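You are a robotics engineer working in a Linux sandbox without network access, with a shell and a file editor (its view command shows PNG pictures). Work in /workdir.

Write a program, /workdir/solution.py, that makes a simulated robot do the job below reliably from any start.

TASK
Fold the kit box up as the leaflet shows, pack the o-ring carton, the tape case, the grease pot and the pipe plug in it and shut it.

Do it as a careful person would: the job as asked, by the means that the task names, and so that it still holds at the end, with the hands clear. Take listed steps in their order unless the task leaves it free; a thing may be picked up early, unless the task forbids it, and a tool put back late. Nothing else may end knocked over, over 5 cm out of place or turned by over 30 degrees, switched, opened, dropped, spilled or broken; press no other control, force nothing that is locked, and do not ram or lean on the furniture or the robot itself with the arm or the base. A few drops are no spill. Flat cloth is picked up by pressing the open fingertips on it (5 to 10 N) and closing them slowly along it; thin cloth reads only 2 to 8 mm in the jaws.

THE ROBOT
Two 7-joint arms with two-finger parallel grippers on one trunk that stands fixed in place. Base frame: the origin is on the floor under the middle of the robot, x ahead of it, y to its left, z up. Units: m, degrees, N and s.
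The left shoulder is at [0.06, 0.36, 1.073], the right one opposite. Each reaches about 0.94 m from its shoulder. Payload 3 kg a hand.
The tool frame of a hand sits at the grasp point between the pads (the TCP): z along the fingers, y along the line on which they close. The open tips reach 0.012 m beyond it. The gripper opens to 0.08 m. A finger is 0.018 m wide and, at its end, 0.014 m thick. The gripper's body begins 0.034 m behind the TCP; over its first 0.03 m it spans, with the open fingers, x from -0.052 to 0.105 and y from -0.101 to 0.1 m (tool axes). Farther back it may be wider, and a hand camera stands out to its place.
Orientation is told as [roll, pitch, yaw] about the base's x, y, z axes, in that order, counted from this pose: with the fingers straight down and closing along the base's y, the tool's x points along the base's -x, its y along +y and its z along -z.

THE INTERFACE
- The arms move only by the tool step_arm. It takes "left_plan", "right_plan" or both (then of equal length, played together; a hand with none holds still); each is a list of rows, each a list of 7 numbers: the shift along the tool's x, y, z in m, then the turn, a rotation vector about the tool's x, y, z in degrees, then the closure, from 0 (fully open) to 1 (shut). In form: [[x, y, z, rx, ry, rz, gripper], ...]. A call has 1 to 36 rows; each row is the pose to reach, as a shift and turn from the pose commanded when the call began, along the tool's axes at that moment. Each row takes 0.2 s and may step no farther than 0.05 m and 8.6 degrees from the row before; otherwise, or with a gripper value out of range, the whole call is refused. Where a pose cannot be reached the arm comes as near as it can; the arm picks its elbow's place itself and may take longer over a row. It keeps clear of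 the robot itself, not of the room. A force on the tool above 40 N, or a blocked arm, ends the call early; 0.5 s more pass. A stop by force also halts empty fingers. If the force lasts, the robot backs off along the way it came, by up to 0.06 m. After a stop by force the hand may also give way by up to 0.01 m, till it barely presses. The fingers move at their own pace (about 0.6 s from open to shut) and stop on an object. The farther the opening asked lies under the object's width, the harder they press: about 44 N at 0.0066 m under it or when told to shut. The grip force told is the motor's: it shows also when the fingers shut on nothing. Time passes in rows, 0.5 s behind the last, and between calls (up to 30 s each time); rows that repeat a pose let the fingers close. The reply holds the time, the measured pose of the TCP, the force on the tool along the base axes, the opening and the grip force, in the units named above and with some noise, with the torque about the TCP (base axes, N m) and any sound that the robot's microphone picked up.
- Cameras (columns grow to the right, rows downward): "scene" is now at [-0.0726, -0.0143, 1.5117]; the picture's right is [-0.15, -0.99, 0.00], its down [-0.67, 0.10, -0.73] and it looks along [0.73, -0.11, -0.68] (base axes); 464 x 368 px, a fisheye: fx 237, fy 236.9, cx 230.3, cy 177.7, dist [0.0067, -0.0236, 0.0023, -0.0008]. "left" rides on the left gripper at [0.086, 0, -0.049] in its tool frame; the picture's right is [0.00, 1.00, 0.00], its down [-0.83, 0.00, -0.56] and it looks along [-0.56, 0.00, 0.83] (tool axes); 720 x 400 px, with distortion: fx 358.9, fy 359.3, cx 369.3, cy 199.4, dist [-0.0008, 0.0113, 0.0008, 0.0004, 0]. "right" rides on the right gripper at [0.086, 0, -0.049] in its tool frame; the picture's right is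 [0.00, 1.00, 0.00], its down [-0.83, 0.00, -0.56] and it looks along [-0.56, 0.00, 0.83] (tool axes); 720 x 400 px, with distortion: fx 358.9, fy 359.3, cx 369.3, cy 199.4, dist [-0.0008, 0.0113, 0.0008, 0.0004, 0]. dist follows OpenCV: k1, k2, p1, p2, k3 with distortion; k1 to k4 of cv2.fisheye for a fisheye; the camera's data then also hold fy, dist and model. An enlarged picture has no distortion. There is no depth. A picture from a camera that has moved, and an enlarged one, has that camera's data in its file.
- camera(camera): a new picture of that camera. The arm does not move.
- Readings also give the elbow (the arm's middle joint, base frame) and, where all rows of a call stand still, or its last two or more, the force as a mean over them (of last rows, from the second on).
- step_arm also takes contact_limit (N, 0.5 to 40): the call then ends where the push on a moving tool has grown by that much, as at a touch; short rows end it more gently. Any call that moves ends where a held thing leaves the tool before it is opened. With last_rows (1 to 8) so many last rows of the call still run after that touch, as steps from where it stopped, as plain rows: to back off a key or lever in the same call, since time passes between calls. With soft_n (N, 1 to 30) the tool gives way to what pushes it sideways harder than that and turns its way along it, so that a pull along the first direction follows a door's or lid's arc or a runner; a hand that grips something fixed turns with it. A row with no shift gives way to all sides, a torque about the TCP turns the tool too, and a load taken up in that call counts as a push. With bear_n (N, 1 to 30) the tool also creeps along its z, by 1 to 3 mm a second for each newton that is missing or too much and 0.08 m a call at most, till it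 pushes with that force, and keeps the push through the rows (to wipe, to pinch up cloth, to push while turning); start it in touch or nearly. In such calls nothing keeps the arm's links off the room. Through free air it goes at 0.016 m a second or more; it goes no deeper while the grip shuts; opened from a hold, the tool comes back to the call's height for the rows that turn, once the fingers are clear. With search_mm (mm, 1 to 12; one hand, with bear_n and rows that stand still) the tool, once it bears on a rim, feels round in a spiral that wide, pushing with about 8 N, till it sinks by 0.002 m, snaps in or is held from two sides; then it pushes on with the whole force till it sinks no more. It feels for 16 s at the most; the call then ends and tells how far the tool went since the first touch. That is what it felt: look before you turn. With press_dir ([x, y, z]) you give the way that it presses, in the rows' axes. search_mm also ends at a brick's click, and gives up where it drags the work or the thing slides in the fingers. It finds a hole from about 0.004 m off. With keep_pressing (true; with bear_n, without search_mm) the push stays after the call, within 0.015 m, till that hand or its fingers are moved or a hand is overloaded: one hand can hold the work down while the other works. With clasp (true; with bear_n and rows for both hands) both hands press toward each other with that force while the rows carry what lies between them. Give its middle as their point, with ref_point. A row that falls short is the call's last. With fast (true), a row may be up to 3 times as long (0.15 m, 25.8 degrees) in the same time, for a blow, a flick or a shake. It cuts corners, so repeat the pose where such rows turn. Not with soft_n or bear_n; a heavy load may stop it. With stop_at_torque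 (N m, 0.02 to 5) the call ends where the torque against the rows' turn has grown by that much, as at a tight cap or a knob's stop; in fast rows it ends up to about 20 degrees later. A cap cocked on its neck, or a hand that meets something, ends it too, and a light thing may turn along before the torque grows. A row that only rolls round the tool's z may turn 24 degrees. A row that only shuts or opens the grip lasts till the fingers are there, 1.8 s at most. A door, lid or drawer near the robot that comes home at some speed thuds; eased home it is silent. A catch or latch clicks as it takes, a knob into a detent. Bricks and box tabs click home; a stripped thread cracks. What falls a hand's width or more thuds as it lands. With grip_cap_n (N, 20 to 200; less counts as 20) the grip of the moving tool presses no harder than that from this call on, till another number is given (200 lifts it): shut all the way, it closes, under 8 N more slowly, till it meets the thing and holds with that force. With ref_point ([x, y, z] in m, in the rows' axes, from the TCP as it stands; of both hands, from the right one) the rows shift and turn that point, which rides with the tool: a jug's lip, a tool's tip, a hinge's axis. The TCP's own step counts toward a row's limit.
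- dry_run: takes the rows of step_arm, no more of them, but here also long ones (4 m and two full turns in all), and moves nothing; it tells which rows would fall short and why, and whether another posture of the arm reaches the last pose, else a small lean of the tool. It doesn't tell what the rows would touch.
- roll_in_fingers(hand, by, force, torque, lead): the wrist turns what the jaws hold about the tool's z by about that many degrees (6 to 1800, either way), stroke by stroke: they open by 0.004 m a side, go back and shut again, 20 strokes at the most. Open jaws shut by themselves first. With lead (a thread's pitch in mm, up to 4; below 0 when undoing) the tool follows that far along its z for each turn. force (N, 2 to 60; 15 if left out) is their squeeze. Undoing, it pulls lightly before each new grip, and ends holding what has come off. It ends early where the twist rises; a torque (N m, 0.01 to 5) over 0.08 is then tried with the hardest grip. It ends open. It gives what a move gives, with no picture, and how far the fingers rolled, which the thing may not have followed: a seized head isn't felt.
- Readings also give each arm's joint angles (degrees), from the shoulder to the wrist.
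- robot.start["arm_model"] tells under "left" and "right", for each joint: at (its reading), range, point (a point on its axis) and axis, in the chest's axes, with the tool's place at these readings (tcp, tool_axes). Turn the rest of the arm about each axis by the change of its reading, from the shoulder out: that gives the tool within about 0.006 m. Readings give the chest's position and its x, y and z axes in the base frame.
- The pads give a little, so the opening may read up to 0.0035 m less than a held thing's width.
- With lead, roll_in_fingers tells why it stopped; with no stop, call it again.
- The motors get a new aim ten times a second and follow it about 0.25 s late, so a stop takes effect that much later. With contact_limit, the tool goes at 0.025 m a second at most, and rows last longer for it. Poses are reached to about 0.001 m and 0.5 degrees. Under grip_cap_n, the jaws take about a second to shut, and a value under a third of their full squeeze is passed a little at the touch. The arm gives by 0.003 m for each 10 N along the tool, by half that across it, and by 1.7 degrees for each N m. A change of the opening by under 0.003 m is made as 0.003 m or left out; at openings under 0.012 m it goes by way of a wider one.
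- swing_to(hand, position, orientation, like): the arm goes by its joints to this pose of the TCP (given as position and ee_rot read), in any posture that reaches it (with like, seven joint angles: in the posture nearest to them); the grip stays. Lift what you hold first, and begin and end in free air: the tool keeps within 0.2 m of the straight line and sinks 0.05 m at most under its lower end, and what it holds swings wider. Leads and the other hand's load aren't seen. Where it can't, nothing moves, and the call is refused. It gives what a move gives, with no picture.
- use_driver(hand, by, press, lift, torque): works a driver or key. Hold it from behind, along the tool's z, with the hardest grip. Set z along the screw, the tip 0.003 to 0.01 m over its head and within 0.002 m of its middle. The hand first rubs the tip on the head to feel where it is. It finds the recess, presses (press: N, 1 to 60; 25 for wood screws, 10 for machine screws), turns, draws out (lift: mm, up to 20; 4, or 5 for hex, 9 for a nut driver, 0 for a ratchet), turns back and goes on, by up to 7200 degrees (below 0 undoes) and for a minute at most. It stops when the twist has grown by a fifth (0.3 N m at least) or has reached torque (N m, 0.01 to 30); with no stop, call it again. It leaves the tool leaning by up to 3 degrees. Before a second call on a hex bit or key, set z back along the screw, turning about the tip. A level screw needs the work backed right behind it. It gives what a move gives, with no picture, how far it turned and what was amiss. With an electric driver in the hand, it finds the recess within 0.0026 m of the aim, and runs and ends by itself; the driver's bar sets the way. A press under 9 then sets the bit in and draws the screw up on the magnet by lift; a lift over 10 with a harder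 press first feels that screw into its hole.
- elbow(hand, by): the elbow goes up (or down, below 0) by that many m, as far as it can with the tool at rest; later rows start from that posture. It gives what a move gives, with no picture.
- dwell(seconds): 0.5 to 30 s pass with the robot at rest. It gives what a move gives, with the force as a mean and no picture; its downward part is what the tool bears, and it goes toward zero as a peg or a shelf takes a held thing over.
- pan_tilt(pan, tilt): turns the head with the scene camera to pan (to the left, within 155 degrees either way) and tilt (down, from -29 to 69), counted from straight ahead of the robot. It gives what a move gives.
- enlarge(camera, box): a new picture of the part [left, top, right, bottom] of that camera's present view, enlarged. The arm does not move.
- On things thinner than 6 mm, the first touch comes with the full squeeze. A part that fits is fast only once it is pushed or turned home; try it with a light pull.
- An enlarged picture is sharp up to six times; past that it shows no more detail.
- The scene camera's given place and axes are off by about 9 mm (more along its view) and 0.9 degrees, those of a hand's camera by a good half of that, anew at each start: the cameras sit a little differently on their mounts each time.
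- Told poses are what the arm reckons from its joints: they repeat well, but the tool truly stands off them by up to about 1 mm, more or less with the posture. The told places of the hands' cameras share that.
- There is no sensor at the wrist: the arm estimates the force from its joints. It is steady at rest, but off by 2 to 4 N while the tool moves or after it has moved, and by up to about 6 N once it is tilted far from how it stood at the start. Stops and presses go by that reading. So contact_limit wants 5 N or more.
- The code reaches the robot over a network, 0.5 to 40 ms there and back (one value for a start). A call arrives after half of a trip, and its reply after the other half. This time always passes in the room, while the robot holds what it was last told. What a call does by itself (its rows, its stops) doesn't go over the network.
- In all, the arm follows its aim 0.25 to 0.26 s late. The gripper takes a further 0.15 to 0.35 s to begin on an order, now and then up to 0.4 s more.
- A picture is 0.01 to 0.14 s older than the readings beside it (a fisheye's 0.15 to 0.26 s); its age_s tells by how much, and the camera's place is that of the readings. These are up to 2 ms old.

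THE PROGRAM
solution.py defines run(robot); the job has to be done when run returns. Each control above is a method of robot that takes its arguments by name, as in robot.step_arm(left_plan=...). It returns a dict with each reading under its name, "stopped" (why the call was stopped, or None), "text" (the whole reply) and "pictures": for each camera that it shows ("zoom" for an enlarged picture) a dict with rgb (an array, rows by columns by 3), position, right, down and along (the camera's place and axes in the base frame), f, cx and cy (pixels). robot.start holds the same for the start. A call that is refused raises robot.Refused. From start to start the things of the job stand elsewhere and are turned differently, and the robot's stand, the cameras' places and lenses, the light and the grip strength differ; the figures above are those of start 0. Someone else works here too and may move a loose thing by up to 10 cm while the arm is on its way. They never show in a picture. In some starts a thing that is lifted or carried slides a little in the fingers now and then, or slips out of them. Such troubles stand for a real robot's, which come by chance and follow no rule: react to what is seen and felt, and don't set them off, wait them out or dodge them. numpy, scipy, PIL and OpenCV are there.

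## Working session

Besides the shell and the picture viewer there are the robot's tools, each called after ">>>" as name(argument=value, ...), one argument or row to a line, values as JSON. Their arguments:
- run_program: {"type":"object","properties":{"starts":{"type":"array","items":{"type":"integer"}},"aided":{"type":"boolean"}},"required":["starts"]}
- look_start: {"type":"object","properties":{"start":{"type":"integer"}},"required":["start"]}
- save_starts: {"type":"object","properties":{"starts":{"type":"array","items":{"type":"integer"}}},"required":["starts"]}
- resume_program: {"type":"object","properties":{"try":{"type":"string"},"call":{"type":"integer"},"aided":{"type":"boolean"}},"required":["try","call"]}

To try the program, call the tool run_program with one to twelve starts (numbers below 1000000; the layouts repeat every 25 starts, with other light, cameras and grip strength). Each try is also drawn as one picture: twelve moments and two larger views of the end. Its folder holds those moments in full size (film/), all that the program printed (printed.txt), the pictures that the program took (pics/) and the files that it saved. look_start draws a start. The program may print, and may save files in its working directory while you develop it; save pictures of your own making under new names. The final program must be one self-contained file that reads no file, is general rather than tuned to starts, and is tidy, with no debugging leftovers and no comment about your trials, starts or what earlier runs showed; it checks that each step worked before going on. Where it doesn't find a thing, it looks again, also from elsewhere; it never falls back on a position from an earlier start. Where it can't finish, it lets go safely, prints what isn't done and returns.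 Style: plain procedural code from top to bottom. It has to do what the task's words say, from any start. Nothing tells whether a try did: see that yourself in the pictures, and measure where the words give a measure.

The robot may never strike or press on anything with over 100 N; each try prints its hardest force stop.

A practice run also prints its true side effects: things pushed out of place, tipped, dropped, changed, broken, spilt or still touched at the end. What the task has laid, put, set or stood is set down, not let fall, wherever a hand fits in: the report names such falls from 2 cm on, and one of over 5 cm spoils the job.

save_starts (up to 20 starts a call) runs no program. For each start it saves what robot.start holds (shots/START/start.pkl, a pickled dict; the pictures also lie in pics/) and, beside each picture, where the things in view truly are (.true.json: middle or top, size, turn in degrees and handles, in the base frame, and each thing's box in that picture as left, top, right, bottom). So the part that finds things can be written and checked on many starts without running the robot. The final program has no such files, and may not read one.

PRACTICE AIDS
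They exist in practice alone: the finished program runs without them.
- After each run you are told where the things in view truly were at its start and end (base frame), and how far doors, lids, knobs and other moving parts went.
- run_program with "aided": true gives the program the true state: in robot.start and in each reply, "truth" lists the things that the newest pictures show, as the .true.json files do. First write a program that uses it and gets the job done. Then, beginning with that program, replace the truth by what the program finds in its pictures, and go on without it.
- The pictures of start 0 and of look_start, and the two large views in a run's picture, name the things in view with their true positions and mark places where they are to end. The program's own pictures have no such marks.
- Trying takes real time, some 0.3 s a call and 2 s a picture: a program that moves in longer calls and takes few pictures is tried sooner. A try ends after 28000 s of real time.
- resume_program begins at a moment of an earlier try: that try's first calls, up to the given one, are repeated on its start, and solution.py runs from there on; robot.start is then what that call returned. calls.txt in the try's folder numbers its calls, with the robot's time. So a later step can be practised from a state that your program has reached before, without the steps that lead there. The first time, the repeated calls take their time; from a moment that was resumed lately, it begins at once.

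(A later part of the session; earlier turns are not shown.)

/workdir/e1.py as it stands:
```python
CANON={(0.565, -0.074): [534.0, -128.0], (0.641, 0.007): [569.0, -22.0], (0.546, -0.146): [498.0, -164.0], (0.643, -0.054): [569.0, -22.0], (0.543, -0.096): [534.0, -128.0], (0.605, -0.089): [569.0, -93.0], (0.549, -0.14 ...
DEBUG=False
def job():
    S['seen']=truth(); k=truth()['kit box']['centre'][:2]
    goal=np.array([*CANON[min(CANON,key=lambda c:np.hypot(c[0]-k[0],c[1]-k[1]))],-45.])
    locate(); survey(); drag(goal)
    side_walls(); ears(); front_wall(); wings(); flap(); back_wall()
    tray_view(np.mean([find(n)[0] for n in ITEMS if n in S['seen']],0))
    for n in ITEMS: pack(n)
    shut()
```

View /workdir/v/t.png

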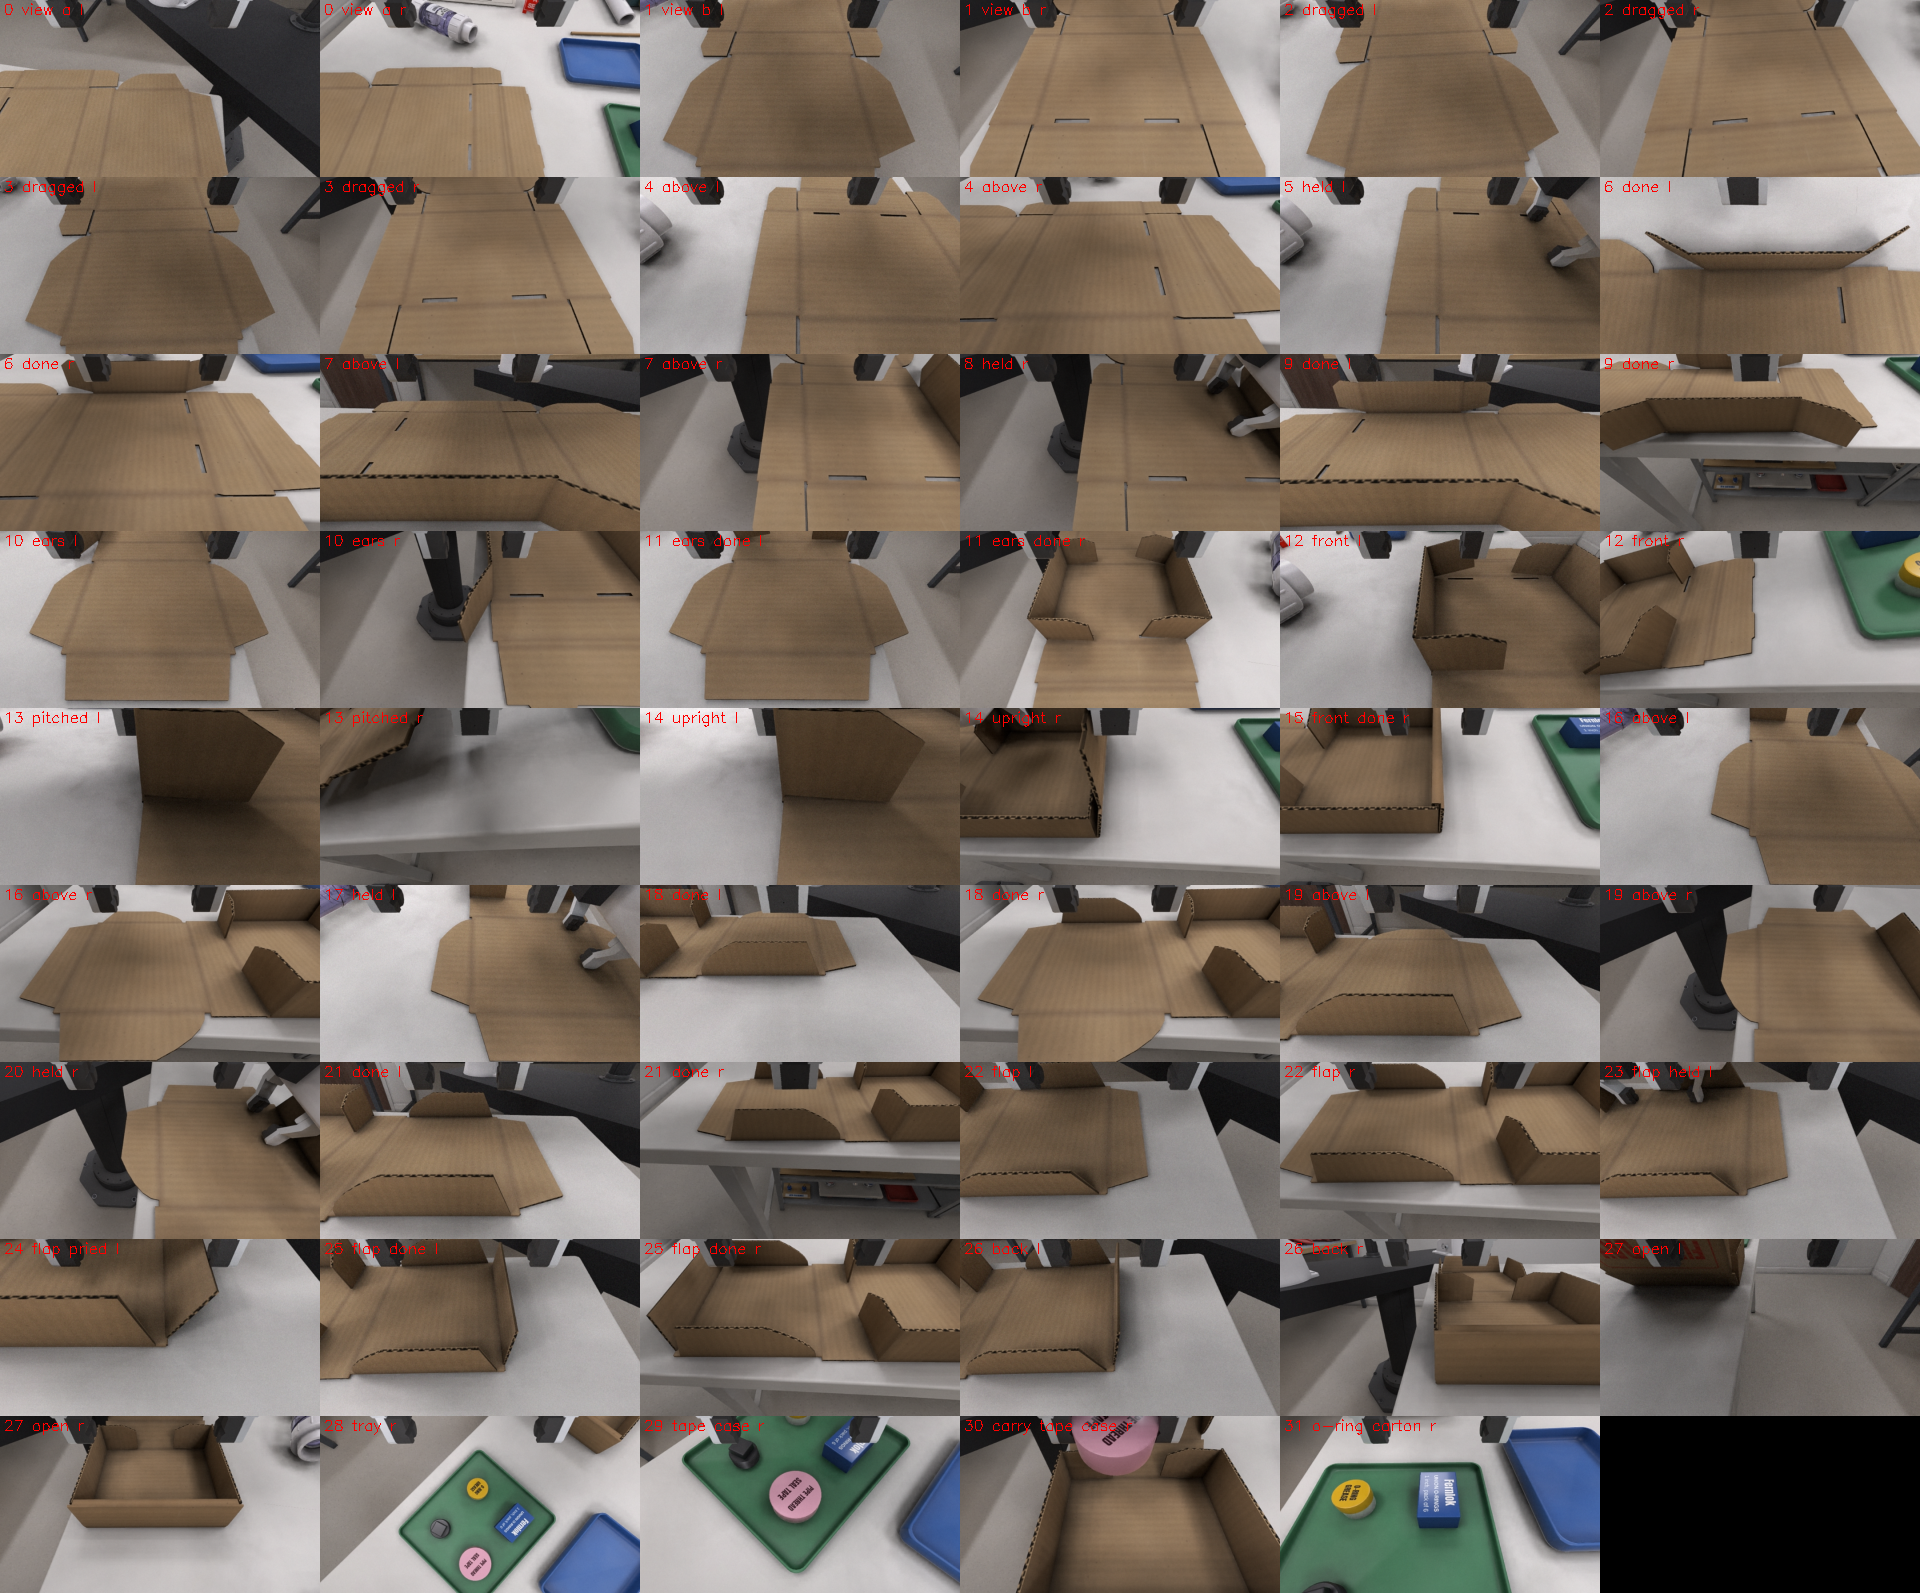

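```bash
cd /workdir; ls; wc -l core.py dbg.py fold.py e1.py
```

```text
__pycache__
canon.py
clash.py
core.py
dbg.py
dev.py
e1.py
e2.py
fake.py
fold.py
geo.py
keep
kin.py
last.sh
lay.py
lib0.py
logs.sh
maps.py
mk.sh
mk2.sh
pics
runs
sheet.py
shots
solution.py
start0
steps.py
t.py
v
vt.py
  125 core.py
  144 dbg.py
  523 fold.py
   10 e1.py
  802 total
```

```bash
cd /workdir; cat core.py; cat dbg.py; cat e1.py; cat mk2.sh
```

```text
import numpy as np
import cv2
from scipy.spatial.transform import Rotation

TABLE = 760.0
HANDS = ("left", "right")
DOWN = np.diag([-1.0, 1.0, -1.0])
S = {"aim": {}, "queue": {"left": [], "right": []}, "frame": np.zeros(3)}


class Trouble(Exception):
    """A step did not work."""


def sin(a):
    return np.sin(np.radians(a))


def cos(a):
    return np.cos(np.radians(a))


def turned(xy, a):
    xy = np.asarray(xy, float)
    return xy @ np.array([[cos(a), sin(a)], [-sin(a), cos(a)]])


def pose(uv, w, yaw, lean=(0, 0), gap=80):
    """Fingertip place, turn about the upright, lean of the hand's body, opening."""
    return np.array([uv[0], uv[1], w, yaw, lean[0], lean[1], gap], float)


def to_base(p):
    x, y, a = S["frame"]
    return pose(turned(p[:2], a) + (x, y), p[2], p[3] + a, turned(p[4:6], a), p[6])


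def to_frame(p):
    x, y, a = S["frame"]
    return pose(turned(p[:2] - (x, y), -a), p[2], p[3] - a, turned(p[4:6], -a), p[6])


def tool(p):
    """TCP (m) and tool axes of a pose in the base frame."""
    lean = Rotation.from_rotvec([-p[5], p[4], 0], degrees=True)
    axes = (lean * Rotation.from_euler("z", p[3], degrees=True)).as_matrix() @ DOWN
    return (p[:3] + (0, 0, TABLE) - 12 * axes[:, 2]) / 1000, axes


def measured(hand, near_yaw):
    reply = S["reply"]
    turn = Rotation.from_euler("xyz", reply[hand + "_ee_rot"], degrees=True)
    up = turn.apply([0, 0, 1])
    lean = up[:2] * np.degrees(np.arccos(min(up[2], 1))) / max(np.hypot(*up[:2]), 1e-9)
    flat = Rotation.from_rotvec([lean[1], -lean[0], 0], degrees=True) * turn
    yaw = near_yaw + (flat.as_euler("zyx", degrees=True)[0] - near_yaw + 180) % 360 - 180
    tip = np.array(reply[hand + "_position"]) * 1000 - 12 * up
    return pose(tip, tip[2] - TABLE, yaw, lean, reply[hand + "_grip_width"] * 1000)


def at(hand):
    """The last pose planned for a hand, in the working frame."""
    return to_frame((S["queue"][hand] or [S["aim"][hand]])[-1])


def to(hand, goal, step=40, turn=8.3):
    """Plan a straight move in rows of at most step mm and turn degrees."""
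    start = at(hand)
    d = goal - start
    n = max(np.linalg.norm(d[:3]) / step, np.linalg.norm(d[3:6]) / turn, 1)
    n = int(np.ceil(n - 1e-6))
    for k in range(1, n + 1):
        row = start + d * k / n
        row[6] = goal[6]
        S["queue"][hand].append(to_base(row))


def shift(hand, uv=(0, 0), w=None, gap=None, step=40):
    p = at(hand)
    p[:2] += uv
    p[2] = p[2] if w is None else w
    p[6] = p[6] if gap is None else gap
    to(hand, p, step)


def stay(hand, rows=1):
    S["queue"][hand] += [to_base(at(hand))] * rows


def sync():
    rows = max(len(q) for q in S["queue"].values())
    for hand in HANDS:
        stay(hand, rows - len(S["queue"][hand]))


def play(**options):
    """Run the planned rows; tells whether they all ran."""
    hands = [h for h in HANDS if S["queue"][h]]
    sync()
    queue, S["queue"] = S["queue"], {h: [] for h in HANDS}
    while queue[HANDS[0]]:
        n = min(36, len(queue[HANDS[0]]))
        for hand in hands:
            while max(abs(p[3] - S["aim"][hand][3]) for p in queue[hand][:n]) > 160:
                n -= 1
        plans = {}
        for hand in hands:
            origin, axes = tool(S["aim"][hand])
            plans[hand + "_plan"] = []
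            for p in queue[hand][:n]:
                tcp, goal = tool(p)
                turn = Rotation.from_matrix(axes.T @ goal).as_rotvec(degrees=True)
                row = [*(axes.T @ (tcp - origin)), *turn, np.clip(1 - p[6] / 80, 0, 1)]
                plans[hand + "_plan"].append([float(x) for x in row])
        reply = call("step_arm", **plans, **options)
        for hand in hands:
            S["aim"][hand] = queue[hand][n - 1]
        if reply["stopped"] or "out of reach" in reply["text"]:
            for hand in HANDS:
                S["aim"][hand] = np.append(measured(hand, S["aim"][hand][3])[:6], S["aim"][hand][6])
            return False
        queue = {h: q[n:] for h, q in queue.items()}
    return True


import json, time
np.set_printoptions(precision=1,suppress=True,linewidth=200)
JOINTS=True
LOG=open('log.txt','w')
def log(*a): print(*a,file=LOG); LOG.flush()
def truth(): return {t['name'].replace('kit box ',''):t for t in S['reply'].get('truth',[])}
def ang(n): return S.setdefault('ang',{}).get(n,0)
def short(n): return ''.join(w[0] for w in n.split()).upper() if ' ' in n else n
def force(h): return np.append(turned(S['reply'][h+'_contact_force'][:2],-S['frame'][2]),S['reply'][h+'_contact_force'][2])
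def call(name,**kw):
    r=getattr(S['robot'],name)(**kw); S['n']=S.get('n',0)+1
    if 't' in r: S['reply']=r
    elif 'truth' in r: S['reply']=dict(S['reply'],truth=r['truth'])
    for n,t in truth().items():
        if 'now' in t: S.setdefault('ang',{})[n]=t['now']
    if name=='step_arm':
        S['last']=[h for h in HANDS if h+'_plan' in kw]
        for l in r['text'].split('\n'):
            if not l.startswith(('t:','left_','right_','chest','head','left joints allow','right joints allow','stop')): log('   !',S['n'],l[:230])
        with open('joints.txt','a') as f: f.write(json.dumps([S['n']]+[r[h+'_joint angles'] for h in HANDS])+'\n')
        if r['stopped']: log('   STOP',S['n'],str(r['stopped'])[:200])
    return r
def keep():
    d={'aim':{h:S['aim'][h].tolist() for h in HANDS},'frame':list(map(float,S['frame'])),'n':S.get('n',0),'ang':S.get('ang',{})}
    with open('states.txt','a') as f: f.write(json.dumps(d)+'\n')
def state(tag=''):
    r=S['reply']; T=truth(); s=f"#{S.get('n',0)} {tag} t={r['t']:.0f}"
    for h in S.get('last',HANDS):
        m=to_frame(measured(h,S['aim'][h][3])); s+=f" {h[0].upper()}{m[:3]} F{force(h).round(0)} g{m[6]:.1f}"+(f" q{np.round(r[h+'_joint angles']).astype(int)[[2,4,5,6]]}" if JOINTS else '')
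    s+=' | '+' '.join(f"{short(n)}={t['now']:.0f}" for n,t in sorted(T.items()) if 'now' in t and abs(t['now'])>1.5 and abs(t['now']-S.setdefault('shown',{}).get(n,0))>.7)
    S.setdefault('shown',{}).update({n:t['now'] for n,t in T.items() if 'now' in t})
    if 'kit box' in T:
        k=T['kit box']; c=np.array(k['centre'])*1000
        s+=f" box{to_frame(pose(c,c[2]-760,0))[:3].round(0)} y{k['yaw']-90-S['frame'][2]:.0f} t{k['tilt']}"
    log(s); keep()
DRY=False
def dry_play(tag):
    sync(); Q=S['queue']; S['queue']={h:[] for h in HANDS}
    S.setdefault('real',dict(S['aim'])); n=len(Q['left'])
    idx=list(range(n-1,-1,-3))[::-1]
    for i in range(0,len(idx),24):
        args={}; part=idx[i:i+24]
        for h in HANDS:
            a=S['real'][h]; g=Q[h][part[0]]; up=a.copy(); up[2]=100; ab=g.copy(); ab[2]=max(100,g[2])
            o,ax=tool(a); args[h+'_plan']=[]
            for p in [up]+[up+(ab-up)*k for k in (.25,.5,.75,1)]+[Q[h][j] for j in part]:
                t,R=tool(p); args[h+'_plan'].append([float(x) for x in [*(ax.T@(t-o)),*Rotation.from_matrix(ax.T@R).as_rotvec(degrees=True),0]])
        S['n']+=1
        try: txt=S['robot'].dry_run(**args)['text']
        except Exception as e: txt='ERR '+str(e)
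        if 'every row is in reach' not in txt or 'short' in txt:
            import re
            rows=sorted({int(x) for m in re.findall(r'fall short: row ([0-9, ]+)',txt) for x in m.replace(',',' ').split()})
            bad=[max(k,6) for k in rows if k>4]
            if bad or 'ERR' in txt:
                log(tag,re.sub(r'; (no clear|another)[^)]*','',txt.replace('\n',' '))[:260])
                if bad: j=part[bad[0]-6]; log('    L',to_frame(Q['left'][j]).round(),'R',to_frame(Q['right'][j]).round())
    for h in HANDS:
        if Q[h]: S['aim'][h]=Q[h][-1]
def go(tag='',**kw):
    if DRY: return dry_play(tag)
    ok=play(**kw); state(tag)
    if not ok: raise Trouble(tag)
def begin(robot):
    S['robot']=robot; S['reply']=robot.start
    for h in HANDS: S['aim'][h]=measured(h,0)
    if RESUME:
        S['n']=RESUME['n']
        if 'aim' in RESUME:
            S['aim']={h:np.array(v) for h,v in RESUME['aim'].items()}; S['frame']=np.array(RESUME['frame']); S['ang']=RESUME['ang']
            assert "fk" in __import__("os").getcwd() or all(np.linalg.norm(measured(h,0)[:3]-S['aim'][h][:3])<25 for h in HANDS),'state mismatch'
        else:
            for h in HANDS:
                p,R=map(np.array,RESUME['cmd'][h]); keepr=S['reply']
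                S['reply']={h+'_position':p/1000,h+'_ee_rot':Rotation.from_matrix(R@DOWN).as_euler('xyz',degrees=True),h+'_grip_width':.08*(1-RESUME['grip'][h])}
                S['aim'][h]=measured(h,{'left':-90,'right':70}[h]); S['reply']=keepr
def locate():
    if DRY: return
    T=truth()
    if 'kit box' not in T: call('camera',camera='scene'); T=truth()
    k=T['kit box']; M=[(0,0)]; P=[k['centre'][:2]]
    ref={'back wall':(-76.5,0),'front wall':(76.5,0),'left side':(0,-86.5),'right side':(0,86.5)}
    if abs(T.get('back wall',{'now':9})['now'])<2: ref['lid']=(-124.5,0)
    if 'lid' in ref and abs(T.get('lid',{'now':9})['now'])<2: ref.update({'lid flap':(-267.4,0),'left lid wing':(-196.1,-82),'right lid wing':(-196.1,82)})
    for n,m in ref.items():
        if n in T: M.append(m); P.append(T[n]['pivot'][:2])
    M=np.array(M)@[1,1j]; P=np.array(P)@[1000,1000j]
    q=np.sum((P-P.mean())*np.conj(M-M.mean())); q/=abs(q); o=P.mean()-q*M.mean()
    S['frame']=np.array([o.real,o.imag,np.degrees(np.angle(q))])
    keep()
def dproject(c,P):
    P=np.asarray(P,float); d=P-c['position']
    x=d@c['right'];y=d@c['down'];z=d@c['along']; k=c['dist']
    r=np.hypot(x,y); th=np.arctan2(r,z); t2=th*th
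    td=th*(1+k[0]*t2+k[1]*t2**2+k[2]*t2**3+k[3]*t2**4)
    return c['f']*td*x/r+c['cx'],c['fy']*td*y/r+c['cy']
SNAPS=[]
def snap(cam='scene',where=(0,0,20),half=45,tag=''):
    if DRY: return
    if cam=='scene':
        c=S.get('scene') or S['robot'].start.get('pictures',{}).get('scene') or call('camera',camera='scene')['pictures']['scene']
        S['scene']=c
        x,y=dproject(c,(to_base(pose(where,where[2],0))[:3]+(0,0,760))/1000)
        im=call('enlarge',camera='scene',box=[int(x-half),int(y-half*.8),int(x+half),int(y+half*.8)])['pictures']['zoom']['rgb']
    else: im=call('camera',camera=cam)['pictures'][cam]['rgb'][::-1,::-1]
    im=np.ascontiguousarray(im[:,:,::-1]); s=min(500/im.shape[1],380/im.shape[0]); im=cv2.resize(im,None,fx=s,fy=s,interpolation=cv2.INTER_AREA)
    t=np.zeros((380,500,3),np.uint8); t[:im.shape[0],:im.shape[1]]=im
    cv2.putText(t,f"{S['n']} {tag}",(4,18),0,.6,(0,0,255),2); SNAPS.append(t)
    L=SNAPS+[t*0]*(-len(SNAPS)%3)
    cv2.imwrite('snaps.png',np.vstack([np.hstack(L[i:i+3]) for i in range(0,len(L),3)])); keep()
def need(name,lo,hi=200):
    if DRY: return
    if not lo<=ang(name)<=hi: raise Trouble(f'{name} {ang(name)}')
def run(robot):
    begin(robot); t0=time.time()
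    try: job()
    except Trouble as e:
        log('TROUBLE',e); S['queue']={h:[] for h in HANDS}; snap()
    log('real',round(time.time()-t0))


def dry(tag,**goal):
    args={}
    for h,g in goal.items():
        a=at(h); up=a.copy(); up[2]=90; ab=g.copy(); ab[2]=90
        o,ax=tool(S['aim'][h]); args[h+'_plan']=[]
        for p in [up]+[up+(ab-up)*k for k in (.25,.5,.75,1)]+[g]:
            t,R=tool(to_base(p)); args[h+'_plan'].append([float(x) for x in [*(ax.T@(t-o)),*Rotation.from_matrix(ax.T@R).as_rotvec(degrees=True),0]])
    try: r=call('dry_run',**args); log(tag,r['text'][:260].replace('\n',' '))
    except Exception as e: log(tag,'ERR',str(e)[:200])

import pickle
DATA=[]
def look(tag,*hands,keep=False):
    if DRY: return
    P={}; T={}
    for h in hands:
        r=call('camera',camera=h); p=dict(r['pictures'][h]); p['rgb']=cv2.imencode('.png',p['rgb'])[1]; P[h]=p; T.update(truth())
    S['reply']['truth']=list(T.values()); S.setdefault('seen',{}).update(T); before=S['frame'].copy()
    if not keep: locate()
    DATA.append(dict(tag=tag,pictures=P,truth=T,ang=dict(S.get('ang',{})),before=before,frame=S['frame'].copy(),aim={h:measured(h,S['aim'][h][3]) for h in HANDS}))
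    pickle.dump(DATA,open('data.pkl','wb'))
def find(name):
    t=S['seen'][name]; return np.array(t['centre'][:2])*1000,t['yaw']
CANON={(0.565, -0.074): [534.0, -128.0], (0.641, 0.007): [569.0, -22.0], (0.546, -0.146): [498.0, -164.0], (0.643, -0.054): [569.0, -22.0], (0.543, -0.096): [534.0, -128.0], (0.605, -0.089): [569.0, -93.0], (0.549, -0.148): [498.0, -164.0], (0.641, 0.016): [569.0, -23.0], (0.64, -0.038): [569.0, -22.0], (0.612, -0.035): [569.0, -22.0], (0.638, 0.001): [569.0, -22.0], (0.611, -0.109): [534.0, -128.0], (0.643, -0.031): [569.0, -93.0], (0.666, -0.031): [569.0, -22.0], (0.621, -0.054): [569.0, -93.0], (0.648, 0.025): [569.0, -22.0], (0.628, -0.022): [569.0, -22.0], (0.618, 0.033): [569.0, -22.0], (0.631, -0.063): [569.0, -93.0], (0.541, -0.153): [498.0, -164.0], (0.614, 0.039): [569.0, -22.0], (0.61, 0.013): [569.0, -22.0]}
DEBUG=False
def job():
    S['seen']=truth(); k=truth()['kit box']['centre'][:2]
    goal=np.array([*CANON[min(CANON,key=lambda c:np.hypot(c[0]-k[0],c[1]-k[1]))],-45.])
    locate(); survey(); drag(goal)
    side_walls(); ears(); front_wall(); wings(); flap(); back_wall()
    tray_view(np.mean([find(n)[0] for n in ITEMS if n in S['seen']],0))
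    for n in ITEMS: pack(n)
    shut()
#!/bin/bash
# mk2.sh file [run call]
python3 - "$@" <<'PY'
import sys,json,glob
res=None
if len(sys.argv)>2:
    f=sorted(glob.glob(f'runs/{sys.argv[2]}*/states.txt'),key=len)[0]; n=int(sys.argv[3])
    res=[d for d in map(json.loads,open(f)) if d['n']<=n][-1]; res['n']=n
open('solution.py','w').write(f'RESUME={res!r}\n'+''.join(open(f).read() for f in ('core.py','dbg.py','fold.py',sys.argv[1])))
PY
python3 -m py_compile solution.py
```

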